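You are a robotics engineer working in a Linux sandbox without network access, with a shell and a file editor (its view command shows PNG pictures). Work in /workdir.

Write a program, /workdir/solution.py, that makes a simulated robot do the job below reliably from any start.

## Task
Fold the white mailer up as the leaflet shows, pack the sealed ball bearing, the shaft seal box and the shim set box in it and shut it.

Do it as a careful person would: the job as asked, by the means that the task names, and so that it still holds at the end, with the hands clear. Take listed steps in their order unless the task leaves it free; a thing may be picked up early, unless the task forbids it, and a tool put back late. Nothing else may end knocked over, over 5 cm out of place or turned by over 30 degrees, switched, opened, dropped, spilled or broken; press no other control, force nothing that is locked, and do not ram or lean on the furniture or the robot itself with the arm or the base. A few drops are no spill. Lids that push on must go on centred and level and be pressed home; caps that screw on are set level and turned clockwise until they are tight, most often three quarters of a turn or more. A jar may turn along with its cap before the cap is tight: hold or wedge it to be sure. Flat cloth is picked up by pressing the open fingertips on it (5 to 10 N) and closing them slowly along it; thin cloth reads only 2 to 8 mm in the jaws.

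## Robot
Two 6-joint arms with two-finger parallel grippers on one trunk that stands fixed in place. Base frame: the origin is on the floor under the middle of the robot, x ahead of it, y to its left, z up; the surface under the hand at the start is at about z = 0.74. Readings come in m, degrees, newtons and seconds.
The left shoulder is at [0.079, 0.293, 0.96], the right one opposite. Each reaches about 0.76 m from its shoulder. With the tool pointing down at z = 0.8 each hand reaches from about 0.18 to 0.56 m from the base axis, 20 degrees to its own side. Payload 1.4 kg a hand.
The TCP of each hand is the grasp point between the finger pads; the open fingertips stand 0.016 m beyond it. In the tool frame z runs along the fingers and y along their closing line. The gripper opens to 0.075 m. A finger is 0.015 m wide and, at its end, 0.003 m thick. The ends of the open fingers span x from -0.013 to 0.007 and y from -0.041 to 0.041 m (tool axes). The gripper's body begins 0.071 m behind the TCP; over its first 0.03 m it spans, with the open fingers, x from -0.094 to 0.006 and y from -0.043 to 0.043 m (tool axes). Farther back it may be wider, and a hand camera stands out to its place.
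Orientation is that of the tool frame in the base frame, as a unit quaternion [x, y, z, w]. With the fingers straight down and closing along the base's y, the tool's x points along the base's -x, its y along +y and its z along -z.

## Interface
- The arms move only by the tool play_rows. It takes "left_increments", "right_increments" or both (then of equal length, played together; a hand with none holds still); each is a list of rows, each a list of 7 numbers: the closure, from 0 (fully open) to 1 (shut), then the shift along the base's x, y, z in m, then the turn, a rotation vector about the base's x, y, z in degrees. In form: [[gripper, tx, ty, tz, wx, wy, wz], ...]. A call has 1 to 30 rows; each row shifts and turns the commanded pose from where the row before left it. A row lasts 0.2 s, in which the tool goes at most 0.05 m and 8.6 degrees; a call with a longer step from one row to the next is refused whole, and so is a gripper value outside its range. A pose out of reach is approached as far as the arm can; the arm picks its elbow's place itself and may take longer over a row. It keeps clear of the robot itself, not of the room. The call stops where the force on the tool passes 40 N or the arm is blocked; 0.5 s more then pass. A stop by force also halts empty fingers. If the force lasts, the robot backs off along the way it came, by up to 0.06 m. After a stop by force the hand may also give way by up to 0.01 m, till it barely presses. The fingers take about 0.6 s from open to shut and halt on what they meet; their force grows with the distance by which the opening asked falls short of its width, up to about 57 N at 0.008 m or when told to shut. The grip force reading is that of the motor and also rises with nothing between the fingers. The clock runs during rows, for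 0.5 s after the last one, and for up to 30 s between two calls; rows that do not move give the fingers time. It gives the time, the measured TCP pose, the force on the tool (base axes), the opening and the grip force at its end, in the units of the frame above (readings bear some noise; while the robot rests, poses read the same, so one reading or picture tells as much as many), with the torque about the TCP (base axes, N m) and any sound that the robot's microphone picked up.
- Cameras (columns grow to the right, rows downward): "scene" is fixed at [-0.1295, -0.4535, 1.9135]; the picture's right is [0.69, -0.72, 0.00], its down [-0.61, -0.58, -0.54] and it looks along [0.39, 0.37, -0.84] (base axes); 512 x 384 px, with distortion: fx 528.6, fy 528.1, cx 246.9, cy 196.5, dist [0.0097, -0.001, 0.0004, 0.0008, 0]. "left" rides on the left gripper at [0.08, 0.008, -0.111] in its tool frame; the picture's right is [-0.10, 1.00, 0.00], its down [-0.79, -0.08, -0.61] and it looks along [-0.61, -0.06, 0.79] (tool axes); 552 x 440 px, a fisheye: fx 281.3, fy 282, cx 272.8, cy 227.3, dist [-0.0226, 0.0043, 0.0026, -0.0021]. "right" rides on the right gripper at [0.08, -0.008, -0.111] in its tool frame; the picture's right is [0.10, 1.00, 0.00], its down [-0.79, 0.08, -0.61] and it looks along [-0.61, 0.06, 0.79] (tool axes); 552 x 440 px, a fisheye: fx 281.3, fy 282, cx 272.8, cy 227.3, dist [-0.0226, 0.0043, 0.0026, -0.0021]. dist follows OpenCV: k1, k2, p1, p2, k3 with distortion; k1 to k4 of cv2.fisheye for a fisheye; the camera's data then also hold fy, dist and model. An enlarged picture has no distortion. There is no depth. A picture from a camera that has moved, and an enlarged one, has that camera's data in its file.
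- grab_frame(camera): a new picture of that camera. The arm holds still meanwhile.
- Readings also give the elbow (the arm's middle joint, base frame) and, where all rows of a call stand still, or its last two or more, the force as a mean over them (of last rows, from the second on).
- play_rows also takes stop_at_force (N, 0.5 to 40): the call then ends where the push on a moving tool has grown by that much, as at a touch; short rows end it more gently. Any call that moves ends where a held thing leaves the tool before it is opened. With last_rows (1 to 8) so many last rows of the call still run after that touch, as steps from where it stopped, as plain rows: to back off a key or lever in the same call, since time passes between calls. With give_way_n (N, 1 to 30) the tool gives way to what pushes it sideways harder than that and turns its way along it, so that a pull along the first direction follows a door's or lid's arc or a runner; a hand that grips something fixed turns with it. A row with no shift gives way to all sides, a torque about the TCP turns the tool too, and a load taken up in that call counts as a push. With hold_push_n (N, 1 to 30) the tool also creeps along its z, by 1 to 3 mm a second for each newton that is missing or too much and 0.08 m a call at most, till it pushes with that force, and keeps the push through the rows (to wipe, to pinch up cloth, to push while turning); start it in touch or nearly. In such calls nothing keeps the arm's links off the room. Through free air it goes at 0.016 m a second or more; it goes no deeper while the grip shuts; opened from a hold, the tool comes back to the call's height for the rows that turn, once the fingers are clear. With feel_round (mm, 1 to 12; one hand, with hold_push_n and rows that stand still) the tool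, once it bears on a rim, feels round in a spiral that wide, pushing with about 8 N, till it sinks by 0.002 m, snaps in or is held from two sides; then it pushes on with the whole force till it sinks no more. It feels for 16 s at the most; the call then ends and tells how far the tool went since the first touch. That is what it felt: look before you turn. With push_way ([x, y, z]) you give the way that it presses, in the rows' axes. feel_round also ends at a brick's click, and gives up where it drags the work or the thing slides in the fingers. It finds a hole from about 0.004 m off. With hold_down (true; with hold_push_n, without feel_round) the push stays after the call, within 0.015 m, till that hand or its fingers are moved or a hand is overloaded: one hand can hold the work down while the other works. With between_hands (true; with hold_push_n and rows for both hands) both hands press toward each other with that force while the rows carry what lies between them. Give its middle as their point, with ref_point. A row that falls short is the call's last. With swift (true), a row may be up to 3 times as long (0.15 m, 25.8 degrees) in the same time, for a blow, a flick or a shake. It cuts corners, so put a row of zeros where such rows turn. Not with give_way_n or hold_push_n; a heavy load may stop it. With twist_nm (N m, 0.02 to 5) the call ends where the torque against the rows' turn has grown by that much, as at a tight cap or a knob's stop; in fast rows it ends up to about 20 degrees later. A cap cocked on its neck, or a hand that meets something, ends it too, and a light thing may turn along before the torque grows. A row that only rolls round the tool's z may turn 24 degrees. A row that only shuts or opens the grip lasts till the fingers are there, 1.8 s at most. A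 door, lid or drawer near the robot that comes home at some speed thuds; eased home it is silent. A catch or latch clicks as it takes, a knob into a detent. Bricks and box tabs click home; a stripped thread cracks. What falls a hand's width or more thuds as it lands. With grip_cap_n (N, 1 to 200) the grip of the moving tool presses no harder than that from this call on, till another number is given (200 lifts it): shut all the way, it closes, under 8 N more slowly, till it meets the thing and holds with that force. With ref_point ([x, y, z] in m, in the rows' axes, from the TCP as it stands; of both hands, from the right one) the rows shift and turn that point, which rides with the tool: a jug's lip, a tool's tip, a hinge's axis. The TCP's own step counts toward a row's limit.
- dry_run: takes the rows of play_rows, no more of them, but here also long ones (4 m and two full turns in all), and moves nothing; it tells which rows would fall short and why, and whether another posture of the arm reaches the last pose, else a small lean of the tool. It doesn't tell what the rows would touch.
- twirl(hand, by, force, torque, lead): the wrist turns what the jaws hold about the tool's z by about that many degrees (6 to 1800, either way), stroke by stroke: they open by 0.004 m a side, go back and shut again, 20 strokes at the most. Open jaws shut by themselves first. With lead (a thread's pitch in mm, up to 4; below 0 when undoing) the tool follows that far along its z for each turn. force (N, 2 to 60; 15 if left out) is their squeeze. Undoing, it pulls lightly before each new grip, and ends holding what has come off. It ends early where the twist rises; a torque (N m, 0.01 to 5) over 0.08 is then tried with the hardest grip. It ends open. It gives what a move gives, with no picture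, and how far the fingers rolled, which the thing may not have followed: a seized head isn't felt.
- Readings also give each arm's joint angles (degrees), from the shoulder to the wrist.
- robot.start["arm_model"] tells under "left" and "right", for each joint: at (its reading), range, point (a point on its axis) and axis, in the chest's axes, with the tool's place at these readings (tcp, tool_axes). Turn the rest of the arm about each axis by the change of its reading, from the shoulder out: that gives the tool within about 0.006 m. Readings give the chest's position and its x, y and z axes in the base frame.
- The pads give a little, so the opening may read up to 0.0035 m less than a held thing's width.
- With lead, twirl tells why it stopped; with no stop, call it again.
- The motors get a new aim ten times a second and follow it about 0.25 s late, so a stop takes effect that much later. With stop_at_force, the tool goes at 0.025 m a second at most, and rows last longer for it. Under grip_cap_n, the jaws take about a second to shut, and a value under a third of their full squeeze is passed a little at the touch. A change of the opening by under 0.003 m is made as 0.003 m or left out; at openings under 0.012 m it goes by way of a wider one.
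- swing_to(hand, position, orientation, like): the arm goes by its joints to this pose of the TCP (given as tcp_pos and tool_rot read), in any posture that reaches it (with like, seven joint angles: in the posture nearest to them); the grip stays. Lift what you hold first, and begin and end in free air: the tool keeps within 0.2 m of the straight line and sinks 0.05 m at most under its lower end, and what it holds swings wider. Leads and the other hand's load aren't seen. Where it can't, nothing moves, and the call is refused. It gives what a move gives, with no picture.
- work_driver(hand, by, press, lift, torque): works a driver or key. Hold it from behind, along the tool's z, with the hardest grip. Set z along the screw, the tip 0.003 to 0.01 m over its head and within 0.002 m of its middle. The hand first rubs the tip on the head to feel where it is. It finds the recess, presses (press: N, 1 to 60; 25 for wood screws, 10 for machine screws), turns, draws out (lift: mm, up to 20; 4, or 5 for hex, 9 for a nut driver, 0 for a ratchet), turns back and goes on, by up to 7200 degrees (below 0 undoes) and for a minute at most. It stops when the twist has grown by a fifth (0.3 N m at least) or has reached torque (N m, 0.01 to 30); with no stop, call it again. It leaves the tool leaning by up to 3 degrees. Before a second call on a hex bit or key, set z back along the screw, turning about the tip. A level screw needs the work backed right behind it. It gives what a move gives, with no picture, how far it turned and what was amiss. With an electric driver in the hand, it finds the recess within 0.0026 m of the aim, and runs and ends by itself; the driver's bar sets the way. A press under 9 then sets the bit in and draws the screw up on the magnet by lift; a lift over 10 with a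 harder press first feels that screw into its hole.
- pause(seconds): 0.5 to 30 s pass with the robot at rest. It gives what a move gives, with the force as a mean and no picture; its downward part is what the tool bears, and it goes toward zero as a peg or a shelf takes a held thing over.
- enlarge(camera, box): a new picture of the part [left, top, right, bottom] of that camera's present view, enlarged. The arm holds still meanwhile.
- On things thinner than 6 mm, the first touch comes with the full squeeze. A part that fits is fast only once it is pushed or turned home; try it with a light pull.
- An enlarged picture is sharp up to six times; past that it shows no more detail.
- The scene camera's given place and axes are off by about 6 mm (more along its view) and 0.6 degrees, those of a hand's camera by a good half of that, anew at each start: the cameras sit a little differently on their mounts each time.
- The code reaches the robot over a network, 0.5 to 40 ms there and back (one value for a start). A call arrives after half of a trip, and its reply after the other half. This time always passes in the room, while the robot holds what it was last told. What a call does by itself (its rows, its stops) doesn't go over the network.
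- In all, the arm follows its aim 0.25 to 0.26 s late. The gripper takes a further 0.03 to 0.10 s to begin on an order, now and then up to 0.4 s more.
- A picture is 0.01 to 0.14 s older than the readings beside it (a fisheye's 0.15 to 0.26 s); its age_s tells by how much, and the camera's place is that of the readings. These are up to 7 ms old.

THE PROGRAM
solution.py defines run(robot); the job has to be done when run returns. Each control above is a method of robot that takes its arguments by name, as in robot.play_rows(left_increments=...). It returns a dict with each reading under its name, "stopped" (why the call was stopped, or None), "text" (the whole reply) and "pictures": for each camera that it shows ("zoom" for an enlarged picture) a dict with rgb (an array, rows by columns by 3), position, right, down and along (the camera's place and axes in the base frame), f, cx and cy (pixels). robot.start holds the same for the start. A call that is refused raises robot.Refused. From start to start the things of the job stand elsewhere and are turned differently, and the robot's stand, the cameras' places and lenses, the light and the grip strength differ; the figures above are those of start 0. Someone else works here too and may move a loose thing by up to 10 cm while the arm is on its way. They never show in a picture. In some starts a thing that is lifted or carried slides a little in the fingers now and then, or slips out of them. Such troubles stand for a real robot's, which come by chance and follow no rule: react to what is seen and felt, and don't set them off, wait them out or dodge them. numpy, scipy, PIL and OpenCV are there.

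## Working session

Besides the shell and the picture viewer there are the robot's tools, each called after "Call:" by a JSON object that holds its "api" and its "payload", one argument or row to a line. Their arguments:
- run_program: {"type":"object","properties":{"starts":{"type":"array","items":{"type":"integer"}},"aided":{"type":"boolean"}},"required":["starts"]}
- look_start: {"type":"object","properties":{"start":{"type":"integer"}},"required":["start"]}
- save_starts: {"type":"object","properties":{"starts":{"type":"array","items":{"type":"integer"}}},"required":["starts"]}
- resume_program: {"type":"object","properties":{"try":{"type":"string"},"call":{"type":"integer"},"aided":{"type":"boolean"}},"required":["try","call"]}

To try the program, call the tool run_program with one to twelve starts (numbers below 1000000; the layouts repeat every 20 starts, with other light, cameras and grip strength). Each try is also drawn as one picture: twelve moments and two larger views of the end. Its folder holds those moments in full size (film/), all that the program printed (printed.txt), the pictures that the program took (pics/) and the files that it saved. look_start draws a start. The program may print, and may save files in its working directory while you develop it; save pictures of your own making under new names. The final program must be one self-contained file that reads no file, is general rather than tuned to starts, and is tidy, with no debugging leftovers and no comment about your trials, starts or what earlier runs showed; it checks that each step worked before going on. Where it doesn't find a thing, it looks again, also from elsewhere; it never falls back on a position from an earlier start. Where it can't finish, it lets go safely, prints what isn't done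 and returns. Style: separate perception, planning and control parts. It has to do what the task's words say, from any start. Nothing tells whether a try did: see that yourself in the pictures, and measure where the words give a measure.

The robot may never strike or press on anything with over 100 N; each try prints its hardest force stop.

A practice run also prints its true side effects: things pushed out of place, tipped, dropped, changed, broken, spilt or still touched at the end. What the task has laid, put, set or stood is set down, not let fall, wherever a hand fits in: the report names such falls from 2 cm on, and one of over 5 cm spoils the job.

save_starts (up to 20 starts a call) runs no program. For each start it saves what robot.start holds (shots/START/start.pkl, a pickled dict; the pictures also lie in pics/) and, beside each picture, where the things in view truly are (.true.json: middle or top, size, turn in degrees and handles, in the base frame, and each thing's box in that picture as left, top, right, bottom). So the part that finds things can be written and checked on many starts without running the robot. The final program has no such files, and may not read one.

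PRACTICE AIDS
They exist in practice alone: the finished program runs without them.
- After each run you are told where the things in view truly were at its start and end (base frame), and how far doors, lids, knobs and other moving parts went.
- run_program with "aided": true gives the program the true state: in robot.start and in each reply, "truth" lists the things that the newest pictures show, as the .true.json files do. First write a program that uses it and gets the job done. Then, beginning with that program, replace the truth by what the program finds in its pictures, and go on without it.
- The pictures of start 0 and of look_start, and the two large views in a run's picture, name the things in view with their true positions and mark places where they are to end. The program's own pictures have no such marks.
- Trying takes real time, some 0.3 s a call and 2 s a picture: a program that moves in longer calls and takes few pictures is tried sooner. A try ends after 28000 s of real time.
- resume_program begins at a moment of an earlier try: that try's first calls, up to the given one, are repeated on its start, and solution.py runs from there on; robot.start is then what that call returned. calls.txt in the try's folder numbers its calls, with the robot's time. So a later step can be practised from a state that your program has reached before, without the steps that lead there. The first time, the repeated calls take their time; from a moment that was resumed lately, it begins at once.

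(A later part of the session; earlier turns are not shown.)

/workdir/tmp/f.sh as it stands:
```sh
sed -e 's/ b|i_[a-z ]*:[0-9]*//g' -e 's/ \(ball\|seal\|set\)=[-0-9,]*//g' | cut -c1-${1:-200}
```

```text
truly, at the end (base frame, m): head bolt middle [0.345, 0.47, 0.769], turned 90.0 degrees; head bolt middle [0.295, 0.47, 0.769], turned 90.0 degrees; head bolt middle [0.395, 0.47, 0.769], turned 90.0 degrees; head bolt middle [0.445, 0.47, 0.769], turned 90.0 degrees; head bolt middle [0.495, 0.47, 0.769], turned 90.0 degrees; white mailer right wall top middle [0.358, -0.099, 0.805], turned to 88.0 degrees (shut 90.0, open 0.0); white mailer left wall top middle [0.375, 0.09, 0.804], turned to 91.1 degrees (shut 90.0, open 0.0); white mailer right outer wall middle [0.358, -0.102, 0.773], turned to 89.6 degrees (shut 90.0, open 0.0); white mailer left outer wall middle [0.376, 0.094, 0.773], turned to 89.6 degrees (shut 90.0, open 0.0); white mailer right inner wall middle [0.358, -0.095, 0.774], turned to 91.3 degrees (shut 90.0, open 0.0); white mailer left lid wing middle [0.375, 0.083, 0.779], turned to 89.1 degrees (shut 90.0, open 0.0); white mailer left inner wall middle [0.375, 0.087, 0.773], turned to 88.3 degrees (shut 90.0, open 0.0); twin-port head middle [0.32, 0.6, 0.762], turned -90.0 degrees; valve plate middle [0.475, 0.6, 0.749], turned -90.0 degrees; white mailer lid middle [0.367, -0.004, 0.802], turned to 91.0 degrees (shut 90.0, open 0.0); white mailer front wall middle [0.305, 0.001, 0.773], turned to 89.2 degrees (shut 90.0, open 0.0)
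truly, parts that move: white mailer left outer wall turns from 90 (shut) to 0 (open) degrees: 0 at the start, -4.6 to 90.4 on the way, 89.6 at the end; white mailer left wall top turns from 90 (shut) to 0 (open) degrees: 0 at the start, -0.2 to 98.7 on the way, 91.1 at the end; white mailer right inner wall turns from 90 (shut) to 0 (open) degrees: 0 at the start, 0 to 105.8 on the way, 91.3 at the end; white mailer left front ear turns from 90 (shut) to 0 (open) degrees: -0 at the start, -32 to 152 on the way, 89.5 at the end; white mailer left inner wall turns from 90 (shut) to 0 (open) degrees: 0 at the start, 0 to 109.6 on the way, 88.3 at the end; white mailer right wall top turns from 90 (shut) to 0 (open) degrees: 0 at the start, -0.2 to 89.9 on the way, 88 at the end; white mailer right outer wall turns from 90 (shut) to 0 (open) degrees: 0 at the start, -2.9 to 90.4 on the way, 89.6 at the end; white mailer left back ear turns from 90 (shut) to 0 (open) degrees: 0 at the start, -31.7 to 151.8 on the way, 89.6 at the end

start 32: the program ran to its end; ended at 1006 s after 499 calls; force stops 0; side effects: none; picture: runs/057_start32/film.png
truly, at the start (base frame, m): white mailer middle [0.332, -0.022, 0.741], turned -111.0 degrees; sealed ball bearing middle [0.532, 0.173, 0.75], turned 154.0 degrees; white mailer inside top [0.336, -0.023, 0.743], turned -111.0 degrees; shaft seal box middle [0.5, -0.274, 0.749], turned -165.0 degrees; shim set box middle [0.411, -0.342, 0.748], turned 40.0 degrees; white mailer front wall middle [0.245, 0.011, 0.741], turned to 0.0 degrees (shut 90.0, open 0.0); white mailer left front ear middle [0.29, 0.125, 0.741], turned to -0.0 degrees (shut 90.0, open 0.0); white mailer right front ear middle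 [0.203, -0.104, 0.741], turned to -0.0 degrees (shut 90.0, open 0.0); white mailer left outer wall middle [0.378, 0.1, 0.741], turned to 0.0 degrees (shut 90.0, open 0.0); white mailer right outer wall middle [0.286, -0.143, 0.741], turned to 0.0 degrees (shut 90.0, open 0.0); white mailer back wall middle [0.419, -0.055, 0.741], turned to -0.0 degrees (shut 90.0, open 0.0); white mailer left wall top middle [0.39, 0.132, 0.741], turned to 0.0 degrees (shut 90.0, open 0.0); white mailer right wall top middle [0.273, -0.176, 0.741], turned to 0.0 degrees (shut 90.0, open 0.0); white mailer left back ear middle [0.461, 0.06, 0.741], turned to 0.0 degrees (shut 90.0, open 0.0); white mailer left inner wall middle [0.403, 0.164, 0.741], turned to 0.0 degrees (shut 90.0, open 0.0); white mailer right back ear middle [0.374, -0.169, 0.741], turned to 0.0 degrees (shut 90.0, open 0.0)
truly, at the end (base frame, m): head bolt middle [0.345, 0.42, 0.769], turned 90.0 degrees; head bolt middle [0.395, 0.42, 0.769], turned 90.0 degrees; head bolt middle [0.445, 0.42, 0.769], turned 90.0 degrees; twin-port head middle [0.37, 0.55, 0.762], turned -90.0 degrees; white mailer right wall top middle [0.355, -0.096, 0.805], turned to 90.1 degrees (shut 90.0, open 0.0); white mailer left wall top middle [0.363, 0.094, 0.804], turned to 92.7 degrees (shut 90.0, open 0.0); white mailer right outer wall middle [0.355, -0.099, 0.773], turned to 89.6 degrees (shut 90.0, open 0.0); white mailer left outer wall middle [0.364, 0.098, 0.773], turned to 89.6 degrees (shut 90.0, open 0.0); white mailer right inner wall middle [0.355, -0.092, 0.773], turned to 89.3 degrees (shut 90.0, open 0.0); white mailer left lid wing middle [0.363, 0.087, 0.779], turned to 89.0 degrees (shut 90.0, open 0.0);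 white mailer left inner wall middle [0.363, 0.091, 0.773], turned to 86.7 degrees (shut 90.0, open 0.0); valve plate middle [0.525, 0.55, 0.749], turned -90.0 degrees; white mailer lid middle [0.359, -0.001, 0.803], turned to 90.6 degrees (shut 90.0, open 0.0); white mailer front wall middle [0.297, 0.002, 0.773], turned to 89.2 degrees (shut 90.0, open 0.0); white mailer back wall middle [0.42, -0.003, 0.773], turned to 91.2 degrees (shut 90.0, open 0.0)
truly, parts that move: white mailer front wall turns from 90 (shut) to 0 (open) degrees: 0 at the start, 0 to 147.1 on the way, 89.2 at the end; white mailer left front ear turns from 90 (shut) to 0 (open) degrees: -0 at the start, -27.9 to 152.3 on the way, 89.5 at the end; white mailer right front ear turns from 90 (shut) to 0 (open) degrees: -0 at the start, -27.9 to 151.6 on the way, 89.5 at the end; white mailer left outer wall turns from 90 (shut) to 0 (open) degrees: 0 at the start, -1.2 to 90.4 on the way, 89.6 at the end; white mailer right outer wall turns from 90 (shut) to 0 (open) degrees: 0 at the start, -7.9 to 90.4 on the way, 89.6 at the end; white mailer back wall turns from 90 (shut) to 0 (open) degrees: -0 at the start, -0 to 148.5 on the way, 91.2 at the end; white mailer left wall top turns from 90 (shut) to 0 (open) degrees: 0 at the start, -0.2 to 98.5 on the way, 92.7 at the end; white mailer right wall top turns from 90 (shut) to 0 (open) degrees: 0 at the start, -0.1 to 98.5 on the way, 90.1 at the end

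start 34: the program ran to its end; ended at 639 s after 361 calls; force stops 0; side effects: none; picture: runs/057_start34/film.png
truly, at the start (base frame, m): white mailer middle [0.28, -0.091, 0.741], turned -120.0 degrees; sealed ball bearing middle [0.501, 0.244, 0.75], turned -80.0 degrees; white mailer inside top [0.283, -0.093, 0.743], turned -120.0 degrees; shaft seal box middle [0.474, -0.355, 0.749], turned 36.0 degrees; shim set box middle [0.283, -0.357, 0.748], turned -31.0 degrees; white mailer left front ear middle [0.261, 0.061, 0.741], turned to -0.0 degrees (shut 90.0, open 0.0); white mailer left outer wall middle [0.345, 0.022, 0.741], turned to 0.0 degrees (shut 90.0, open 0.0); white mailer left wall top middle [0.362, 0.052, 0.741], turned to 0.0 degrees (shut 90.0, open 0.0); white mailer front wall middle [0.2, -0.045, 0.741], turned to 0.0 degrees (shut 90.0, open 0.0); white mailer left inner wall middle [0.379, 0.082, 0.741], turned to 0.0 degrees (shut 90.0, open 0.0); white mailer left back ear middle [0.42, -0.03, 0.741], turned to 0.0 degrees (shut 90.0, open 0.0); white mailer right back ear middle [0.299, -0.243, 0.741], turned to 0.0 degrees (shut 90.0, open 0.0); white mailer back wall middle [0.361, -0.137, 0.741], turned to -0.0 degrees (shut 90.0, open 0.0); white mailer right lid wing middle [0.386, -0.279, 0.741], turned to 0.0 degrees (shut 90.0, open 0.0); white mailer right wall top middle [0.198, -0.234, 0.741], turned to 0.0 degrees (shut 90.0, open 0.0); white mailer right outer wall middle [0.215, -0.204, 0.741], turned to 0.0 degrees (shut 90.0, open 0.0)
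truly, at the end (base frame, m): white mailer middle [0.38, -0.055, 0.741], turned -88.0 degrees; sealed ball bearing middle [0.501, 0.244, 0.75], turned -80.0 degrees; white mailer inside top [0.384, -0.054, 0.743], turned -88.0 degrees; shaft seal box middle [0.474, -0.355, 0.749], turned 36.0 degrees; shim set box middle [0.283, -0.357, 0.748], turned -31.0 degrees; white mailer left inner wall middle [0.376, 0.061, 0.825], turned to -2.8 degrees (shut 90.0, open 0.0); white mailer left wall top middle [0.376, 0.078, 0.796], turned to 69.1 degrees (shut 90.0, open 0.0); white mailer right front ear middle [0.346, -0.154, 0.775], turned to 82.8 degrees (shut 90.0, open 0.0); white mailer left front ear middle [0.339, 0.035, 0.775], turned to 97.3 degrees (shut 90.0, open 0.0); white mailer left outer wall middle [0.376, 0.062, 0.767], turned to 54.2 degrees (shut 90.0, open 0.0); white mailer right back ear middle [0.425, -0.151, 0.777], turned to 82.9 degrees (shut 90.0, open 0.0); white mailer left back ear middle [0.419, 0.038, 0.777], turned to 97.7 degrees (shut 90.0, open 0.0); white mailer right lid wing middle [0.514, -0.154, 0.835], turned to 43.7 degrees (shut 90.0, open 0.0); white mailer right outer wall middle [0.385, -0.185, 0.742], turned to 0.0 degrees (shut 90.0, open 0.0); white mailer right wall top middle [0.386, -0.219, 0.742], turned to -0.1 degrees (shut 90.0, open 0.0); white mailer left lid wing middle [0.511, 0.06, 0.819], turned to -0.0 degrees (shut 90.0, open 0.0)
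truly, parts that move: white mailer left front ear turns from 90 (shut) to 0 (open) degrees: -0 at the start, -27.9 to 165.4 on the way, 97.3 at the end; white mailer left outer wall turns from 90 (shut) to 0 (open) degrees: 0 at the start, -4.9 to 94.8 on the way, 54.2 at the end; white mailer left wall top turns from 90 (shut) to 0 (open) degrees: 0 at the start, -0.2 to 124.4 on the way, 69.1 at the end; white mailer front wall turns from 90 (shut) to 0 (open) degrees: 0 at the start, 0 to 147.1 on the way, 83.4 at the end; white mailer left inner wall turns from 90 (shut) to 0 (open) degrees: 0 at the start, -33.6 to 112.2 on the way, -2.8 at the end; white mailer left back ear turns from 90 (shut) to 0 (open) degrees: 0 at the start, -32 to 164.5 on the way, 97.7 at the end; white mailer right back ear turns from 90 (shut) to 0 (open) degrees: 0 at the start, -32.9 to 152 on the way, 82.9 at the end; white mailer back wall turns from 90 (shut) to 0 (open) degrees: -0 at the start, -0 to 148.1 on the way, 77.2 at the end
TROUBLE the left inner wall would not stay folded

start 35: the program ran to its end; ended at 1002 s after 493 calls; force stops 0; side effects: none; picture: runs/057_start35/film.png
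truly, at the start (base frame, m): white mailer middle [0.361, 0.077, 0.741], turned -105.0 degrees; sealed ball bearing middle [0.613, 0.277, 0.75], turned 31.0 degrees; white mailer inside top [0.365, 0.076, 0.743], turned -105.0 degrees; shaft seal box middle [0.628, -0.179, 0.749], turned -47.0 degrees; shim set box middle [0.489, -0.21, 0.748], turned -105.0 degrees; white mailer left outer wall middle [0.395, 0.202, 0.741], turned to 0.0 degrees (shut 90.0, open 0.0); white mailer left front ear middle [0.305, 0.219, 0.741], turned to -0.0 degrees (shut 90.0, open 0.0); white mailer right inner wall middle [0.309, -0.116, 0.741], turned to 0.0 degrees (shut 90.0, open 0.0); white mailer left wall top middle [0.404, 0.236, 0.741], turned to 0.0 degrees (shut 90.0, open 0.0); white mailer right wall top middle [0.318, -0.083, 0.741], turned to 0.0 degrees (shut 90.0, open 0.0); white mailer left inner wall middle [0.413, 0.269, 0.741], turned to 0.0 degrees (shut 90.0, open 0.0); white mailer right back ear middle [0.418, -0.066, 0.741], turned to 0.0 degrees (shut 90.0, open 0.0); white mailer right outer wall middle [0.327, -0.049, 0.741], turned to 0.0 degrees (shut 90.0, open 0.0); white mailer front wall middle [0.272, 0.101, 0.741], turned to 0.0 degrees (shut 90.0, open 0.0); white mailer left back ear middle [0.482, 0.171, 0.741], turned to 0.0 degrees (shut 90.0, open 0.0); white mailer back wall middle [0.451, 0.052, 0.741], turned to -0.0 degrees (shut 90.0, open 0.0)
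truly, at the end (base frame, m): head bolt middle [0.345, 0.52, 0.769], turned 90.0 degrees; head bolt middle [0.395, 0.52, 0.769], turned 90.0 degrees; head bolt middle [0.445, 0.52, 0.769], turned 90.0 degrees; white mailer right wall top middle [0.356, -0.095, 0.805], turned to 80.5 degrees (shut 90.0, open 0.0); white mailer left wall top middle [0.376, 0.094, 0.804], turned to 93.4 degrees (shut 90.0, open 0.0); white mailer right outer wall middle [0.356, -0.099, 0.773], turned to 89.6 degrees (shut 90.0, open 0.0); white mailer right inner wall middle [0.357, -0.092, 0.775], turned to 98.7 degrees (shut 90.0, open 0.0); white mailer left outer wall middle [0.376, 0.097, 0.773], turned to 89.6 degrees (shut 90.0, open 0.0); white mailer left lid wing middle [0.375, 0.086, 0.779], turned to 89.0 degrees (shut 90.0, open 0.0); white mailer left inner wall middle [0.376, 0.09, 0.773], turned to 85.9 degrees (shut 90.0, open 0.0); twin-port head middle [0.37, 0.65, 0.762], turned -90.0 degrees; white mailer lid middle [0.366, -0.001, 0.802], turned to 91.0 degrees (shut 90.0, open 0.0); white mailer front wall middle [0.304, 0.006, 0.773], turned to 89.2 degrees (shut 90.0, open 0.0); white mailer tuck flap middle [0.307, 0.006, 0.772], turned to 88.6 degrees (shut 90.0, open 0.0); white mailer back wall middle [0.427, -0.007, 0.773], turned to 91.2 degrees (shut 90.0, open 0.0); valve plate middle [0.525, 0.65, 0.749], turned -90.0 degrees
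truly, parts that move: white mailer left outer wall turns from 90 (shut) to 0 (open) degrees: 0 at the start, -7.7 to 89.9 on the way, 89.6 at the end; white mailer left front ear turns from 90 (shut) to 0 (open) degrees: -0 at the start, -39.9 to 152.1 on the way, 89.5 at the end; white mailer right inner wall turns from 90 (shut) to 0 (open) degrees: 0 at the start, -1.6 to 100 on the way, 98.7 at the end; white mailer left wall top turns from 90 (shut) to 0 (open) degrees: 0 at the start, -0.2 to 97.8 on the way, 93.4 at the end; white mailer right wall top turns from 90 (shut) to 0 (open) degrees: 0 at the start, -0.2 to 98.6 on the way, 80.5 at the end; white mailer left inner wall turns from 90 (shut) to 0 (open) degrees: 0 at the start, 0 to 109.2 on the way, 85.9 at the end; white mailer right back ear turns from 90 (shut) to 0 (open) degrees: 0 at the start, -36.2 to 151.6 on the way, 89.6 at the end; white mailer right outer wall turns from 90 (shut) to 0 (open) degrees: 0 at the start, -3 to 90.4 on the way, 89.6 at the end

start 37: the program ran to its end; ended at 1028 s after 514 calls; force stops 0; side effects: none; picture: runs/057_start37/film.png
truly, at the start (base frame, m): white mailer middle [0.304, 0.096, 0.741], turned -89.0 degrees; sealed ball bearing middle [0.619, 0.347, 0.75], turned -119.0 degrees; white mailer inside top [0.308, 0.096, 0.743], turned -89.0 degrees; shaft seal box middle [0.558, -0.166, 0.749], turned 44.0 degrees; shim set box middle [0.392, -0.217, 0.748], turned 107.0 degrees; white mailer left back ear middle [0.393, 0.22, 0.741], turned to 0.0 degrees (shut 90.0, open 0.0); white mailer back wall middle [0.397, 0.098, 0.741], turned to -0.0 degrees (shut 90.0, open 0.0); white mailer left outer wall middle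 [0.302, 0.226, 0.741], turned to 0.0 degrees (shut 90.0, open 0.0); white mailer left wall top middle [0.301, 0.261, 0.741], turned to 0.0 degrees (shut 90.0, open 0.0); white mailer left lid wing middle [0.487, 0.21, 0.741], turned to 0.0 degrees (shut 90.0, open 0.0); white mailer lid middle [0.488, 0.099, 0.741], turned to -0.0 degrees (shut 90.0, open 0.0); white mailer left inner wall middle [0.3, 0.295, 0.741], turned to 0.0 degrees (shut 90.0, open 0.0); white mailer left front ear middle [0.21, 0.217, 0.741], turned to -0.0 degrees (shut 90.0, open 0.0); white mailer front wall middle [0.211, 0.095, 0.741], turned to 0.0 degrees (shut 90.0, open 0.0); white mailer right back ear middle [0.397, -0.025, 0.741], turned to 0.0 degrees (shut 90.0, open 0.0); white mailer right outer wall middle [0.306, -0.034, 0.741], turned to 0.0 degrees (shut 90.0, open 0.0)
truly, at the end (base frame, m): sealed ball bearing middle [0.469, 0.27, 0.75], turned -117.0 degrees; head bolt middle [0.345, 0.52, 0.769], turned 90.0 degrees; head bolt middle [0.295, 0.52, 0.769], turned 90.0 degrees; head bolt middle [0.395, 0.52, 0.769], turned 90.0 degrees; head bolt middle [0.445, 0.52, 0.769], turned 90.0 degrees; white mailer left wall top middle [0.357, 0.095, 0.805], turned to 90.1 degrees (shut 90.0, open 0.0); white mailer right wall top middle [0.351, -0.095, 0.805], turned to 88.6 degrees (shut 90.0, open 0.0); head bolt middle [0.495, 0.52, 0.769], turned 90.0 degrees; white mailer left outer wall middle [0.358, 0.098, 0.773], turned to 89.6 degrees (shut 90.0, open 0.0); white mailer right outer wall middle [0.351, -0.099, 0.773], turned to 89.6 degrees (shut 90.0, open 0.0); white mailer left lid wing middle [0.357, 0.087, 0.779], turned to 89.1 degrees (shut 90.0, open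 0.0); white mailer left inner wall middle [0.357, 0.091, 0.773], turned to 89.3 degrees (shut 90.0, open 0.0); white mailer right inner wall middle [0.351, -0.092, 0.774], turned to 90.8 degrees (shut 90.0, open 0.0); twin-port head middle [0.32, 0.65, 0.762], turned -90.0 degrees; white mailer lid middle [0.354, 0.0, 0.802], turned to 91.0 degrees (shut 90.0, open 0.0); white mailer front wall middle [0.292, 0.002, 0.773], turned to 89.2 degrees (shut 90.0, open 0.0)
truly, parts that move: white mailer left back ear turns from 90 (shut) to 0 (open) degrees: 0 at the start, -32.1 to 150.6 on the way, 89.6 at the end; white mailer back wall turns from 90 (shut) to 0 (open) degrees: -0 at the start, -0 to 148.2 on the way, 91.2 at the end; white mailer left outer wall turns from 90 (shut) to 0 (open) degrees: 0 at the start, -7.1 to 90.3 on the way, 89.6 at the end; white mailer left wall top turns from 90 (shut) to 0 (open) degrees: 0 at the start, -0.2 to 97.6 on the way, 90.1 at the end; white mailer left lid wing turns from 90 (shut) to 0 (open) degrees: 0 at the start, 0 to 145.3 on the way, 89.1 at the end; white mailer lid turns from 90 (shut) to 0 (open) degrees: -0 at the start, -105 to 91 on the way, 91 at the end; white mailer left inner wall turns from 90 (shut) to 0 (open) degrees: 0 at the start, 0 to 109.8 on the way, 89.3 at the end; white mailer left front ear turns from 90 (shut) to 0 (open) degrees: -0 at the start, -31.6 to 152.1 on the way, 89.5 at the end

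start 39: the program ran to its end; ended at 1027 s after 518 calls; force stops 0; side effects: none; picture: runs/057_start39/film.png
truly, at the start (base frame, m): white mailer middle [0.33, 0.024, 0.741], turned -111.0 degrees; sealed ball bearing middle [0.591, 0.309, 0.75], turned -53.0 degrees; white mailer inside top [0.334, 0.022, 0.743], turned -111.0 degrees; shaft seal box middle [0.586, -0.223, 0.749], turned 17.0 degrees; shim set box middle [0.377, -0.201, 0.748], turned -76.0 degrees; white mailer left front ear middle [0.288, 0.17, 0.741], turned to -0.0 degrees (shut 90.0, open 0.0); white mailer left outer wall middle [0.376, 0.145, 0.741], turned to 0.0 degrees (shut 90.0, open 0.0); white mailer front wall middle [0.243, 0.056, 0.741], turned to 0.0 degrees (shut 90.0, open 0.0); white mailer left wall top middle [0.388, 0.178, 0.741], turned to 0.0 degrees (shut 90.0, open 0.0); white mailer left inner wall middle [0.401, 0.21, 0.741], turned to 0.0 degrees (shut 90.0, open 0.0); white mailer right wall top middle [0.271, -0.131, 0.741], turned to 0.0 degrees (shut 90.0, open 0.0); white mailer right outer wall middle [0.284, -0.098, 0.741], turned to 0.0 degrees (shut 90.0, open 0.0); white mailer right inner wall middle [0.259, -0.163, 0.741], turned to 0.0 degrees (shut 90.0, open 0.0); white mailer left back ear middle [0.459, 0.105, 0.741], turned to 0.0 degrees (shut 90.0, open 0.0); white mailer right back ear middle [0.372, -0.123, 0.741], turned to 0.0 degrees (shut 90.0, open 0.0); white mailer back wall middle [0.417, -0.01, 0.741], turned to -0.0 degrees (shut 90.0, open 0.0)
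truly, at the end (base frame, m): head bolt middle [0.345, 0.52, 0.769], turned 90.0 degrees; head bolt middle [0.395, 0.52, 0.769], turned 90.0 degrees; head bolt middle [0.445, 0.52, 0.769], turned 90.0 degrees; white mailer right wall top middle [0.359, -0.098, 0.805], turned to 88.8 degrees (shut 90.0, open 0.0); white mailer left wall top middle [0.371, 0.092, 0.804], turned to 93.4 degrees (shut 90.0, open 0.0); head bolt middle [0.495, 0.52, 0.769], turned 90.0 degrees; white mailer right outer wall middle [0.358, -0.102, 0.773], turned to 89.6 degrees (shut 90.0, open 0.0); white mailer right inner wall middle [0.359, -0.095, 0.774], turned to 90.6 degrees (shut 90.0, open 0.0); white mailer left outer wall middle [0.371, 0.095, 0.773], turned to 89.6 degrees (shut 90.0, open 0.0); white mailer left lid wing middle [0.37, 0.084, 0.779], turned to 89.0 degrees (shut 90.0, open 0.0); white mailer left inner wall middle [0.371, 0.088, 0.773], turned to 85.9 degrees (shut 90.0, open 0.0); head bolt middle [0.545, 0.52, 0.769], turned 90.0 degrees; twin-port head middle [0.37, 0.65, 0.762], turned -90.0 degrees; white mailer lid middle [0.365, -0.003, 0.802], turned to 91.0 degrees (shut 90.0, open 0.0); white mailer front wall middle [0.303, 0.001, 0.773], turned to 89.2 degrees (shut 90.0, open 0.0); white mailer back wall middle [0.425, -0.007, 0.773], turned to 91.2 degrees (shut 90.0, open 0.0)
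truly, parts that move: white mailer left front ear turns from 90 (shut) to 0 (open) degrees: -0 at the start, -29.8 to 152 on the way, 89.5 at the end; white mailer left outer wall turns from 90 (shut) to 0 (open) degrees: 0 at the start, -0.7 to 90.4 on the way, 89.6 at the end; white mailer front wall turns from 90 (shut) to 0 (open) degrees: 0 at the start, 0 to 147.6 on the way, 89.2 at the end; white mailer left wall top turns from 90 (shut) to 0 (open) degrees: 0 at the start, -0.2 to 98.3 on the way, 93.4 at the end; white mailer left inner wall turns from 90 (shut) to 0 (open) degrees: 0 at the start, 0 to 100.5 on the way, 85.9 at the end; white mailer right wall top turns from 90 (shut) to 0 (open) degrees: 0 at the start, -0.2 to 98.8 on the way, 88.8 at the end; white mailer right outer wall turns from 90 (shut) to 0 (open) degrees: 0 at the start, -5.6 to 90.4 on the way, 89.6 at the end; white mailer right inner wall turns from 90 (shut) to 0 (open) degrees: 0 at the start, -1.6 to 100 on the way, 90.6 at the end

start 40: the program ran to its end; ended at 1005 s after 501 calls; force stops 0; side effects: none; picture: runs/057_start40/film.png
truly, at the start (base frame, m): white mailer middle [0.329, 0.093, 0.741], turned -86.0 degrees; sealed ball bearing middle [0.478, 0.363, 0.75], turned -57.0 degrees; white mailer inside top [0.333, 0.093, 0.743], turned -86.0 degrees; shaft seal box middle [0.578, -0.142, 0.749], turned -21.0 degrees; shim set box middle [0.297, -0.213, 0.748], turned 155.0 degrees; white mailer right front ear middle [0.247, -0.037, 0.741], turned to -0.0 degrees (shut 90.0, open 0.0); white mailer right wall top middle [0.342, -0.072, 0.741], turned to 0.0 degrees (shut 90.0, open 0.0); white mailer right inner wall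 middle [0.345, -0.106, 0.741], turned to 0.0 degrees (shut 90.0, open 0.0); white mailer left outer wall middle [0.319, 0.222, 0.741], turned to 0.0 degrees (shut 90.0, open 0.0); white mailer right outer wall middle [0.339, -0.037, 0.741], turned to 0.0 degrees (shut 90.0, open 0.0); white mailer front wall middle [0.237, 0.085, 0.741], turned to 0.0 degrees (shut 90.0, open 0.0); white mailer left front ear middle [0.228, 0.207, 0.741], turned to -0.0 degrees (shut 90.0, open 0.0); white mailer left wall top middle [0.316, 0.257, 0.741], turned to 0.0 degrees (shut 90.0, open 0.0); white mailer back wall middle [0.422, 0.1, 0.741], turned to -0.0 degrees (shut 90.0, open 0.0); white mailer left back ear middle [0.411, 0.222, 0.741], turned to 0.0 degrees (shut 90.0, open 0.0); white mailer left inner wall middle [0.314, 0.291, 0.741], turned to 0.0 degrees (shut 90.0, open 0.0)
truly, at the end (base frame, m): head bolt middle [0.345, 0.52, 0.769], turned 90.0 degrees; head bolt middle [0.395, 0.52, 0.769], turned 90.0 degrees; head bolt middle [0.445, 0.52, 0.769], turned 90.0 degrees; white mailer right wall top middle [0.363, -0.098, 0.805], turned to 85.6 degrees (shut 90.0, open 0.0); head bolt middle [0.495, 0.52, 0.769], turned 90.0 degrees; white mailer left wall top middle [0.379, 0.091, 0.804], turned to 92.9 degrees (shut 90.0, open 0.0); white mailer right outer wall middle [0.363, -0.102, 0.773], turned to 89.6 degrees (shut 90.0, open 0.0); white mailer right inner wall middle [0.364, -0.094, 0.774], turned to 93.7 degrees (shut 90.0, open 0.0); white mailer left outer wall middle [0.379, 0.095, 0.773], turned to 89.6 degrees (shut 90.0, open 0.0); white mailer left lid wing middle [0.379, 0.084, 0.779], turned to 89.0 degrees (shut 90.0, open 0.0); white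 mailer left inner wall middle [0.379, 0.088, 0.773], turned to 86.4 degrees (shut 90.0, open 0.0); head bolt middle [0.545, 0.52, 0.769], turned 90.0 degrees; twin-port head middle [0.37, 0.65, 0.762], turned -90.0 degrees; white mailer lid middle [0.371, -0.003, 0.802], turned to 91.0 degrees (shut 90.0, open 0.0); white mailer front wall middle [0.309, 0.002, 0.773], turned to 89.2 degrees (shut 90.0, open 0.0); white mailer back wall middle [0.432, -0.008, 0.773], turned to 91.2 degrees (shut 90.0, open 0.0)
truly, parts that move: white mailer right front ear turns from 90 (shut) to 0 (open) degrees: -0 at the start, -26 to 151.7 on the way, 89.5 at the end; white mailer right wall top turns from 90 (shut) to 0 (open) degrees: 0 at the start, -0.1 to 99.6 on the way, 85.6 at the end; white mailer right inner wall turns from 90 (shut) to 0 (open) degrees: 0 at the start, -1.1 to 99.9 on the way, 93.7 at the end; white mailer left outer wall turns from 90 (shut) to 0 (open) degrees: 0 at the start, -3.1 to 90.6 on the way, 89.6 at the end; white mailer right outer wall turns from 90 (shut) to 0 (open) degrees: 0 at the start, -1 to 90.4 on the way, 89.6 at the end; white mailer front wall turns from 90 (shut) to 0 (open) degrees: 0 at the start, 0 to 145.9 on the way, 89.2 at the end; white mailer left front ear turns from 90 (shut) to 0 (open) degrees: -0 at the start, -26 to 152.9 on the way, 89.5 at the end; white mailer left wall top turns from 90 (shut) to 0 (open) degrees: 0 at the start, -0.2 to 95.9 on the way, 92.9 at the end
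```

```bash
cd /workdir; cat runs/057_start29/log.txt | sh tmp/f.sh 170 | tail -48
```

```text
-- find the blank
  SIGHT[24] learn yellow 0.90 [ 574. -218.] -51 truth [ 575. -214.  748.] -51.0
  SIGHT[24] learn purple 0.90 [ 440. -246.] 58 truth [ 441. -243.  749.] -121.0
  SIGHT[24] learn blue 1.00 [523. 217.] 0 truth [525. 222. 750.] -56.0
  LEARN[24] True ................ [321.  34.] -3 box=321,35,0,y-3,t0
== find the blank: call 25 t=39 box=321,35,0,y-3,t0
-- lay it out
[27] travel r(265,-239,61) e(-2,-2,0) w75  REACH {'right': (0.036, [8, 78, 27, 86, 70, -116])}
  SIGHT[29] pick yellow 0.92 [ 574. -215.] -51 truth [ 575. -214.  748.] -51.0
[30] pick:134 r(268,-233,9) e(1,1,3) w75 
[32] pick:136 r(269,-232,6) e(2,1,0) w39 
[33] carry:145 r(269,-232,36) e(2,1,2) w39 
[34] carry:145 r(242,-267,32) e(-3,-1,-2) w39 
[36] carry:145 r(243,-265,8) e(-1,-0,1) w39 
[37] put:154 r(250,-264,68) e(5,1,7) w50 
  SIGHT[38] make_room yellow 0.89 [ 548. -245.] 0 truth [ 549. -242.  748.] 1.0
[40] travel r(134,-273,62) e(-1,-1,1) w75  REACH {'right': (0.086, [14, 47, 89, 57, 79, -116])}
  SIGHT[42] pick purple 0.90 [ 434. -245.] 58 truth [ 387. -256.  749.] -117.0
[43] pick:134 r(125,-272,17) e(-4,-0,11) w75 
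[47] pick:136 r(136,-273,-1) e(7,-1,-7) w72 
[48] pick:140 r(143,-261,56) e(15,10,-5) w75 
[49] travel r(125,-266,61) e(-4,6,0) w75  REACH {'right': (0.082, [14, 46, 92, 56, 78, -116])}
  SIGHT[53] pick purple 0.61 [ 419. -279.] 61 truth [ 410. -266.  765.] -119.0
[54] travel l(94,221,190) e(-2,-1,0) w75 r(122,-277,190) e(-3,0,-0) w75 
  SIGHT[55] <genexpr> purple 0.44 [ 417. -267.] 61 truth [ 410. -266.  765.] -119.0
  SIGHT[56] <genexpr> purple 0.17 [ 424. -260.] -53 truth [ 410. -266.  765.] -119.0
[57] travel l(188,165,201) e(-1,-3,1) w75 r(208,-209,202) e(-3,3,2) w75 
  SIGHT[58] <genexpr> purple 0.00 truth [ 410. -266.  765.] -119.0
  SIGHT[59] <genexpr> purple 0.00 truth [ 410. -266.  765.] -119.0
[60] travel l(-23,235,188) e(2,0,-2) w75 r(6,-301,191) e(0,3,1) w75 
  SIGHT[61] <genexpr> purple 0.46 [ 419. -266.] 61 truth [ 410. -266.  765.] -119.0
  SIGHT[62] <genexpr> purple 0.31 [ 419. -301.] -72 truth [ 410. -266.  765.] -119.0
[63] travel l(74,88,220) e(0,-3,0) w75 r(86,-147,223) e(-2,2,3) w75 
  SIGHT[64] <genexpr> purple 0.54 [ 415. -276.] 60 truth [ 410. -266.  765.] -119.0
  SIGHT[65] <genexpr> purple 0.39 [ 415. -291.] 63 truth [ 410. -266.  765.] -119.0
[66] travel l(139,308,160) e(-3,3,0) w75 r(177,-354,161) e(-3,0,1) w75 
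  SIGHT[67] <genexpr> purple 0.21 [ 414. -259.] 63 truth [ 410. -266.  765.] -119.0
  SIGHT[68] <genexpr> purple 0.00 truth [ 410. -266.  765.] -119.0
== TROUBLE the shaft seal box is nowhere to be seen
```

```bash
cd /workdir && awk '/-- pack the sealed/,/== pack the sealed/' runs/057_start37/log.txt | cut -c1-190; grep -E "SIGHT.*blue" runs/057_start37/log.txt | cut -c1-150
```

```text
-- pack the sealed ball bearing
[384] travel l(234,358,62) e(-0,4,1) w75  REACH {'left': (0.253, [9, 94, 27, 85, 106, -116])}
  SIGHT[386] pick blue 0.96 [613. 348.] 0 truth [619. 347. 750.] -119.0
[387] pick:134 l(234,350,6) e(-0,-1,-0) w75 
[388] pick:136 l(234,350,5) e(-0,-0,-1) w54 
[389] carry:145 l(228,350,21) e(-6,-1,-13) w54 
  NOTE 390 ['stopped in row 11 (left hand): the held thing left the tool; the commanded pose is now the measured one'] []
[390] carry:145 l(25,238,30) e(0,0,0) w34 
  LOOK[395] True m276 q0.32 at 382,-5,y1 off -2,2,y-0.2  0.5s
== pack the sealed ball bearing: call 396 t=758 BW=89 FW=89 LBE=90 LFE=90 LIW=92 LOW=90 LWT=87 L=-62 RBE=90 RFE=90 RIW=91 RLW=41 ROW=90 RWT=89 box=384,-7,0,y1,t0 seal=1,-6,12 set=2,-52,11
  SIGHT[24] learn blue 1.00 [612. 348.] 0 truth [619. 347. 750.] -119.0
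  SIGHT[386] pick blue 0.96 [613. 348.] 0 truth [619. 347. 750.] -119.0
```

```bash
cd /workdir && for s in 24 26 28 30 31 32 35 37 39 40; do echo -n "$s: "; grep "== fold the lid shut\|== fold the tuck" runs/057_start$s/log.txt | sed -e 's/ \(LBE\|LFE\|RBE\|RFE\|LOW\|ROW\|BW\|FW\|LIW\|RIW\)=[-0-9]*//g' -e 's/== fold the//' | tr '\n' ' ' | sed -e 's/ball=[-0-9,]* seal=[-0-9,]* set=[-0-9,]*//' | cut -c1-260; done; awk '/-- fold the lid shut/,/== END/' runs/057_start24/log.txt | cut -c1-190
```

```text
24:  tuck: call 467 t=946 LLW=86 LWT=92 L=-15 RLW=86 RWT=90 T=61 box=359,-2,0,y-3,t0   lid shut: call 505 t=1004 LLW=89 LWT=92 L=80 RLW=89 RWT=90 T=98 box=362,1,0,y-4,t0 ball=-9,52,13 seal=-11,-22,12 set=-11,-68,11 
26:  tuck: call 428 t=876 LLW=86 LWT=89 L=-15 RLW=86 RWT=89 T=59 box=367,-7,0,y-3,t0   lid shut: call 466 t=933 LLW=89 LWT=90 L=91 RLW=89 RWT=89 T=89 box=371,-3,0,y-4,t0 ball=-3,49,13 seal=-7,-15,12 set=-6,-61,11 
28:  tuck: call 490 t=986 LLW=86 LWT=87 L=-7 RLW=86 RWT=89 T=56 box=347,-5,0,y-4,t0   lid shut: call 527 t=1044 LLW=89 LWT=87 L=91 RLW=89 RWT=89 T=89 box=352,-2,0,y-5,t0 ball=-8,53,13 seal=-6,-15,12 set=-12,-61,11 
30:  tuck: call 454 t=911 LLW=86 LWT=95 L=-15 RLW=86 RWT=88 T=62 box=348,-4,0,y-3,t0   lid shut: call 492 t=969 LLW=89 LWT=95 L=91 RLW=89 RWT=88 T=89 box=353,-1,0,y-5,t0 ball=-7,54,13 seal=-6,-15,12 set=-7,-62,11 
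31:  tuck: call 452 t=925 LLW=86 LWT=91 L=-15 RLW=86 RWT=88 T=62 box=362,-7,0,y-4,t0   lid shut: call 491 t=982 LLW=89 LWT=91 L=91 RLW=89 RWT=88 T=89 box=367,-4,0,y-5,t0 ball=-4,52,13 seal=-7,-12,12 set=-8,-60,11 
32:  tuck: call 458 t=924 LLW=86 LWT=91 L=-14 RLW=86 RWT=90 T=62 box=354,-3,0,y-2,t0   lid shut: call 495 t=980 LLW=89 LWT=93 L=91 RLW=89 RWT=90 T=89 box=359,-1,0,y-3,t0 ball=-9,59,13 seal=-6,-9,12 set=-6,-56,11 
35:  tuck: call 454 t=922 LLW=86 LWT=90 L=-9 RLW=86 RWT=80 T=56 box=359,-4,0,y-4,t0   lid shut: call 489 t=976 LLW=89 LWT=93 L=91 RLW=89 RWT=80 T=89 box=366,-1,0,y-6,t0 ball=-3,49,13 seal=-7,-16,12 set=-6,-63,11 
37:  tuck: call 473 t=945 LLW=85 LWT=90 L=-8 RLW=86 RWT=89 T=55 box=358,-6,0,y-3,t0 seal=-5,-8,12 set=-4,-54,11  lid shut: call 510 t=1001 LLW=89 LWT=90 L=91 RLW=89 RWT=89 T=89 box=354,0,0,y-2,t0 seal=-7,-9,12 set=-5,-57,11 
39:  tuck: call 476 t=944 LLW=86 LWT=90 L=-8 RLW=86 RWT=89 T=55 box=360,-7,0,y-3,t0   lid shut: call 514 t=1000 LLW=89 LWT=93 L=91 RLW=89 RWT=89 T=89 box=365,-3,0,y-4,t0 ball=-8,58,13 seal=-7,-16,12 set=-8,-62,11 
40:  tuck: call 460 t=922 LLW=86 LWT=92 L=-8 RLW=86 RWT=86 T=56 box=366,-7,0,y-4,t0   lid shut: call 497 t=978 LLW=89 LWT=93 L=91 RLW=89 RWT=86 T=89 box=371,-3,0,y-5,t0 ball=-6,48,13 seal=-8,-15,12 set=-10,-60,11 
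-- fold the lid shut
[468] travel l(-45,82,77) e(0,-1,-1) w0 r(62,45,166) e(-5,0,-1) w75 
[472] hold l(-47,81,67) e(-2,-2,1) w0 set=-11,-68,12
[473] shut:412 r(40,47,174) e(2,2,2) w75 L=-9
[474] shut:412 r(23,46,175) e(1,1,-2) w75 L=0
[475] shut:412 r(8,45,178) e(-1,-0,-1) w75 L=9
[476] shut:412 r(-4,46,178) e(0,1,1) w75 L=16
[477] shut:412 r(-21,45,175) e(-5,0,0) w75 L=26
[478] shut:412 r(-9,43,170) e(-5,-2,1) w48 
[479] shut:412 r(-7,42,161) e(-5,-3,-2) w48 L=28 T=76 set=-12,-67,11
[480] shut:412 r(-3,41,154) e(-3,-5,-4) w48 T=92
[481] shut:412 r(1,40,150) e(-2,-5,-3) w43 T=104
[482] shut:412 r(3,40,145) e(-3,-5,-3) w42 T=112
[483] shut:412 r(9,40,143) e(-1,-5,-1) w36 T=126
[484] shut:412 r(11,40,141) e(-1,-5,-2) w36 T=130
[485] shut:412 r(8,40,135) e(-0,-5,-5) w33 L=32 T=137
[486] shut:412 r(-2,41,128) e(-0,-4,-5) w36 L=38 T=134
[487] shut:412 r(-10,41,120) e(-1,-4,-5) w36 LLW=88 L=44 RLW=88
[488] shut:412 r(-12,41,120) e(0,-5,-0) w35 T=132 set=-12,-67,12
[490] shut:414 l(-15,149,190) e(0,-1,0) w75 L=37 box=360,-1,0,y-4,t0 ball=-8,52,13 set=-10,-68,11
[491] shut:415 r(-25,42,103) e(-7,-3,-8) w36 L=60 T=126 seal=-11,-22,12 set=-11,-68,11
[492] shut:415 r(-30,42,93) e(-7,-4,-8) w36 L=67 box=359,-2,0,y-3,t0 ball=-7,52,13 seal=-10,-22,12
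[493] shut:415 r(-35,41,84) e(-8,-4,-7) w36 L=71 T=123
[494] shut:415 r(-37,41,74) e(-7,-4,-6) w36 L=78
[495] shut:415 r(-30,45,88) e(7,0,4) w42 L=70 T=106 box=365,0,0,y-4,t0 ball=-9,53,13 seal=-11,-21,12 set=-12,-67,11
[496] shut:415 r(-44,45,86) e(10,-0,3) w75 L=74 T=102 box=362,1,0,y-4,t0 ball=-9,52,13 seal=-11,-22,12 set=-11,-68,11
[497] shut:415 r(-45,45,80) e(9,-0,2) w75 L=80 T=98
[498] shut:415 r(-46,47,80) e(9,2,10) w75 
[499] shut:416 r(-44,48,80) e(11,3,10) w75 
  LOOK[504] True m356 q0.53 at 359,-2,y-4 off -3,-3,y-0.3 L=82/80 T=117/98 LIW=90/87 1.5s
== fold the lid shut: call 505 t=1004 BW=91 FW=89 LBE=90 LFE=90 LIW=87 LLW=89 LOW=90 LWT=92 L=80 RBE=90 RFE=90 RIW=89 RLW=89 ROW=90 RWT=90 T=98 box=362,1,0,y-4,t0 ball=-9,52,13 seal=-11,-22,
[506] withdraw:99 l(-18,148,188) e(-1,0,-1) w75 r(-12,-155,189) e(1,-0,-0) w75 
[507] travel l(-65,342,219) e(0,-1,-1) w75 r(-11,-347,220) e(2,-1,0) w75 
== END BW=91 FW=89 LBE=90 LFE=90 LIW=87 LLW=89 LOW=90 LWT=92 L=80 RBE=90 RFE=90 RIW=89 RLW=89 ROW=90 RWT=90 T=98 box=362,1,0,y-4,t0 ball=-9,52,13 seal=-11,-22,12 set=-11,-68,11
```

```bash
cd /workdir && for s in 24 32 39; do echo "## $s"; awk '/-- pack the shim/,/== pack the sealed/' runs/057_start$s/log.txt | grep -v "^==\|^--\|travel" | sed -e 's/REACH.*//' -e 's/ True m[0-9]* q[.0-9]*//' | cut -c1-130; done
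```

```text
## 24
  SIGHT[349] pick yellow 0.95 [ 382. -304.] 0 truth [ 383. -302.  748.] 0.0
[350] pick:134 r(11,-307,6) e(-2,0,0) w75 
[351] pick:136 r(11,-307,6) e(-2,-0,0) w39 
[352] carry:145 r(16,-307,33) e(3,0,-1) w39 
[353] carry:145 r(1,-37,89) e(-1,3,1) w39 set=3,-39,91
[355] carry:145 r(-0,-43,9) e(-2,-3,-0) w39 set=-0,-43,12
[356] put:154 r(6,-39,92) e(4,1,0) w50 set=-0,-43,11
  LOOK[359] at 377,3,y-1 off -0,-3,y-0.4  0.8s
  SIGHT[364] pick purple 0.93 [ 505. -249.] -90 truth [ 506. -248.  749.] 90.0
[365] pick:134 r(133,-249,5) e(-2,0,-1) w73 
[367] pick:136 r(138,-248,5) e(4,0,-1) w50 
[368] carry:145 r(138,-248,34) e(3,0,-0) w50 
[370] carry:145 r(-0,17,87) e(-2,3,-0) w50 seal=1,12,91
[372] carry:145 r(-2,-15,8) e(-4,-1,-1) w50 seal=-3,-20,13 set=-1,-65,11
[373] put:154 r(4,-12,92) e(2,2,0) w60 seal=-3,-20,12
  LOOK[376] at 376,4,y-1 off -1,-2,y-0.3  0.6s
  SIGHT[380] pick blue 0.99 [524. 216.] 0 truth [525. 217. 750.] 180.0
[381] pick:134 l(144,215,6) e(1,-0,0) w75 
[382] pick:136 l(143,215,5) e(-1,0,-1) w55 
[383] carry:145 l(140,217,27) e(-3,1,-7) w55 
[384] carry:145 l(-1,50,84) e(-3,1,-4) w55 ball=-3,50,88
[386] carry:145 l(-0,53,9) e(-2,0,-1) w55 ball=-3,51,13
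[387] put:154 l(4,52,92) e(2,-1,0) w65 
  LOOK[390] at 377,4,y-1 off -0,-2,y-0.2  0.5s
## 32
  SIGHT[338] pick yellow 0.92 [ 408. -346.] 39 truth [ 411. -342.  748.] 40.0
[339] pick:134 r(28,-338,6) e(0,-0,0) w75 
[340] pick:136 r(28,-338,6) e(0,-1,-0) w39 
[341] carry:145 r(29,-339,33) e(2,-1,-1) w39 
[342] carry:145 r(1,-40,86) e(-1,-0,-1) w39 set=4,-42,88
[343] carry:145 r(1,-40,10) e(-1,0,1) w39 set=4,-42,12
[344] put:154 r(6,-38,93) e(4,2,1) w50 set=4,-42,11
  LOOK[347] at 372,-10,y1 off 4,-3,y-0.7  0.8s
  SIGHT[353] pick purple 0.90 [ 499. -280.] -75 truth [ 500. -274.  749.] -165.0
[354] pick:134 r(121,-275,7) e(1,-1,1) w73 
[355] pick:136 r(122,-275,7) e(1,-1,1) w49 
[356] carry:145 r(122,-275,33) e(1,-2,-1) w49 
[358] carry:145 r(1,15,88) e(-1,1,0) w49 seal=3,15,89
[359] carry:145 r(1,-11,11) e(-1,3,1) w49 seal=1,-10,12 set=4,-55,11
[360] put:154 r(4,-12,93) e(2,2,1) w60 
  LOOK[363] at 372,-9,y1 off 4,-2,y-0.6  0.6s
  SIGHT[367] pick blue 0.94 [528. 224.] 0 truth [526. 223. 750.] 170.0
[368] pick:134 l(160,230,7) e(-2,0,1) w75 
[372] pick:136 l(165,229,9) e(4,-1,3) w54 
[373] carry:145 l(163,229,29) e(1,-0,-5) w54 
[374] carry:145 l(0,48,84) e(-2,-1,-4) w54 ball=-0,51,87
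[378] carry:145 l(-3,56,10) e(-5,3,0) w54 ball=-4,58,14
[379] put:154 l(6,53,92) e(4,-0,0) w65 ball=-3,58,13
  LOOK[382] at 372,-9,y1 off 4,-2,y-0.5  0.5s
## 39
  SIGHT[352] pick yellow 0.93 [ 479. -243.] 0 truth [ 481. -247.  748.] 0.0
[353] pick:134 r(98,-243,6) e(-1,1,-0) w75 
[354] pick:136 r(97,-243,4) e(-2,1,-2) w39 
[355] carry:145 r(102,-243,33) e(3,1,-1) w39 
[356] carry:145 r(1,-37,87) e(-1,3,-0) w39 set=3,-37,91
[358] carry:145 r(1,-42,10) e(-1,-2,1) w39 set=2,-41,14
[359] put:154 r(7,-39,91) e(5,1,-1) w50 set=2,-41,11
  LOOK[362] at 377,-1,y1 off -2,2,y-0.4 LWT=90/87 0.7s
  SIGHT[368] pick purple 0.88 [ 560. -248.] -90 truth [ 564. -252.  749.] 0.0
[369] pick:134 r(182,-250,7) e(1,-0,1) w73 
[370] pick:136 r(181,-250,4) e(-0,-0,-2) w49 
[371] carry:145 r(183,-249,32) e(2,-0,-2) w49 
[373] carry:145 r(1,15,89) e(-1,1,1) w49 seal=3,17,94
[375] carry:145 r(-0,-16,9) e(-2,-2,-1) w49 seal=-0,-14,13 set=2,-59,11
[376] put:154 r(6,-10,94) e(4,4,3) w60 seal=-1,-14,12
  LOOK[379] at 377,-1,y1 off -2,2,y-0.5 LWT=90/87 0.6s
  SIGHT[386] pick blue 0.93 [589. 313.] 0 truth [591. 309. 750.] -53.0
[387] pick:134 l(213,314,5) e(-2,2,-1) w75 
[391] pick:136 l(218,310,9) e(3,-2,3) w55 
[392] carry:145 l(212,310,24) e(-3,-2,-10) w55 
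[394] carry:145 l(-3,50,84) e(-4,0,-3) w55 ball=-2,56,84
[396] carry:145 l(-1,53,13) e(-3,-0,3) w55 ball=-1,58,13
[397] put:154 l(7,51,93) e(5,-2,1) w65 
  LOOK[400] at 377,0,y1 off -2,3,y-0.3 LWT=90/87 0.4s
```

```bash
cd /workdir && cat pics.py; ls runs | grep -E "^04[7-9]"; grep -n "carry\|put\|pick" runs/049_start11/log.txt | head -40 | cut -c1-120
```

```text
"""python3 pics.py run call,call,... [cols] [scale] [crop]: montage of the pictures at these call numbers"""
import sys,glob,pickle,dev,cv2
run=sorted(glob.glob(f'/workdir/runs/{sys.argv[1].strip("-")}*'))[-1]; st,log=pickle.load(open(run+'/log.pkl','rb')); n0=st.get('n0',0); ims=[]
for i in sys.argv[2].split(','):
    k=int(i)-1-n0
    while log[k][0]!='pic': k+=1
    im=log[k][2]['rgb'].copy()
    if len(sys.argv)>5: x0,y0,x1,y1=map(int,sys.argv[5].split(',')); im=im[y0:y1,x0:x1].copy()
    cv2.putText(im,f'{k+1+n0} {log[k][1][0]}',(4,18),0,.6,(255,255,0),2); ims.append(im)
dev.montage(ims,int(sys.argv[3]) if len(sys.argv)>3 else 3,'/workdir/tmp/a.png',float(sys.argv[4]) if len(sys.argv)>4 else 1)
047_start11
048_start11
049_start11
```

```bash
cd /workdir && cut -c1-110 runs/049_start11/log.txt | head -40
```

```text
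-- shim
[268] 199 l(51,248,190) e(-0,-0,0) w75 r(62,-255,190) e(-0,-3,-0) w75 BW=89 FW=89 LBE=90 LFE=90 LIW=89 LOW=90 
  SIGHT[269] yellow 0.89 [ 416. -287.] 18 truth [ 420. -291.  748.] 17.0
[271] go r(50,-288,62) e(0,1,1) w75   REACH {'right': (0.145, [-13, 46, 93, 60, 91, 116])}
  SIGHT[272] yellow 0.90 [ 416. -289.] 17 truth [ 420. -291.  748.] 17.0
[273] 224 r(50,-290,7) e(0,1,1) w75  
[274] 226 r(50,-290,7) e(0,1,1) w39  
[275] 227 r(52,-290,33) e(3,1,-1) w39  
[276] 238 r(1,-41,88) e(-1,-1,1) w39 set=-0,-43,89 
[277] 240 r(0,-40,11) e(-2,-0,3) w39 set=-0,-43,12 
[278] 241 r(4,-39,93) e(2,1,1) w48 set=-0,-43,11 
  LOOK[281] True m309 sp1.2 at 373,2,y-1 off -8,2,y0.9  0.2s
== shim done: call 282 t=528 BW=89 FW=89 LBE=90 LFE=90 LIW=89 LOW=90 LWT=90 L=-63 RBE=90 RFE=90 RIW=91 RLW=40 
-- seal
[283] 199 l(50,249,188) e(-1,1,-2) w75 r(62,-250,189) e(0,1,-1) w75  
  SIGHT[284] purple 0.86 [ 577. -192.] -77 truth [ 584. -193.  749.] -78.0
[286] go r(209,-190,63) e(2,-0,2) w75   REACH {'right': (0.272, [28, 104, 27, 88, 108, -115])}
  SIGHT[289] purple 0.88 [ 577. -187.] -77 truth [ 584. -193.  749.] -78.0
[290] 224 r(207,-186,7) e(-0,-1,1) w75  
[291] 226 r(208,-186,8) e(1,-1,2) w49  
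[292] 227 r(208,-186,33) e(1,-1,-1) w49  
[294] 238 r(2,14,87) e(-0,0,-0) w49 seal=0,15,89 
[295] 240 r(4,-6,12) e(2,8,4) w49 seal=0,-6,12 set=-0,-51,11 
[296] 241 r(4,-8,92) e(2,6,-0) w58 seal=0,-5,12 
  LOOK[299] True m301 sp1.2 at 375,2,y-1 off -6,1,y0.8  0.2s
== seal done: call 300 t=569 BW=89 FW=89 LBE=90 LFE=90 LIW=89 LOW=90 LWT=90 L=-63 RBE=90 RFE=90 RIW=91 RLW=40 
-- bearing
[301] 199 l(48,250,187) e(-2,1,-3) w75 r(61,-251,189) e(0,-1,-1) w75  
  SIGHT[302] blue 1.00 [463. 338.] 0 truth [477. 334. 750.] -121.0
[304] go l(80,341,61) e(-1,3,-0) w75   REACH {'left': (0.172, [-23, 56, 76, 67, 83, 115])}
  SIGHT[308] blue 0.98 [464. 336.] 0 truth [477. 334. 750.] -121.0
[309] 224 l(85,336,6) e(2,0,-0) w75  
[310] 226 l(84,335,5) e(1,-0,-1) w54  
[311] 227 l(80,335,28) e(-2,-1,-6) w54  
[313] 238 l(-3,49,81) e(-5,-0,-7) w54 ball=-4,46,85 
[317] 240 l(2,51,11) e(-0,-2,2) w54 ball=-1,48,13 seal=0,-6,12 
[318] 241 l(5,52,94) e(4,-1,2) w63  
  LOOK[321] True m298 sp1.3 at 374,3,y-1 off -7,3,y1.0  0.2s
== bearing done: call 322 t=612 BW=89 FW=89 LBE=90 LFE=90 LIW=89 LOW=90 LWT=90 L=-63 RBE=90 RFE=90 RIW=91 RLW=
-- wingL
```

```bash
cd /workdir && python3 pics.py 057_start24 358,359,375,376,389,390 3 0.8
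```

```text
(no output)
```

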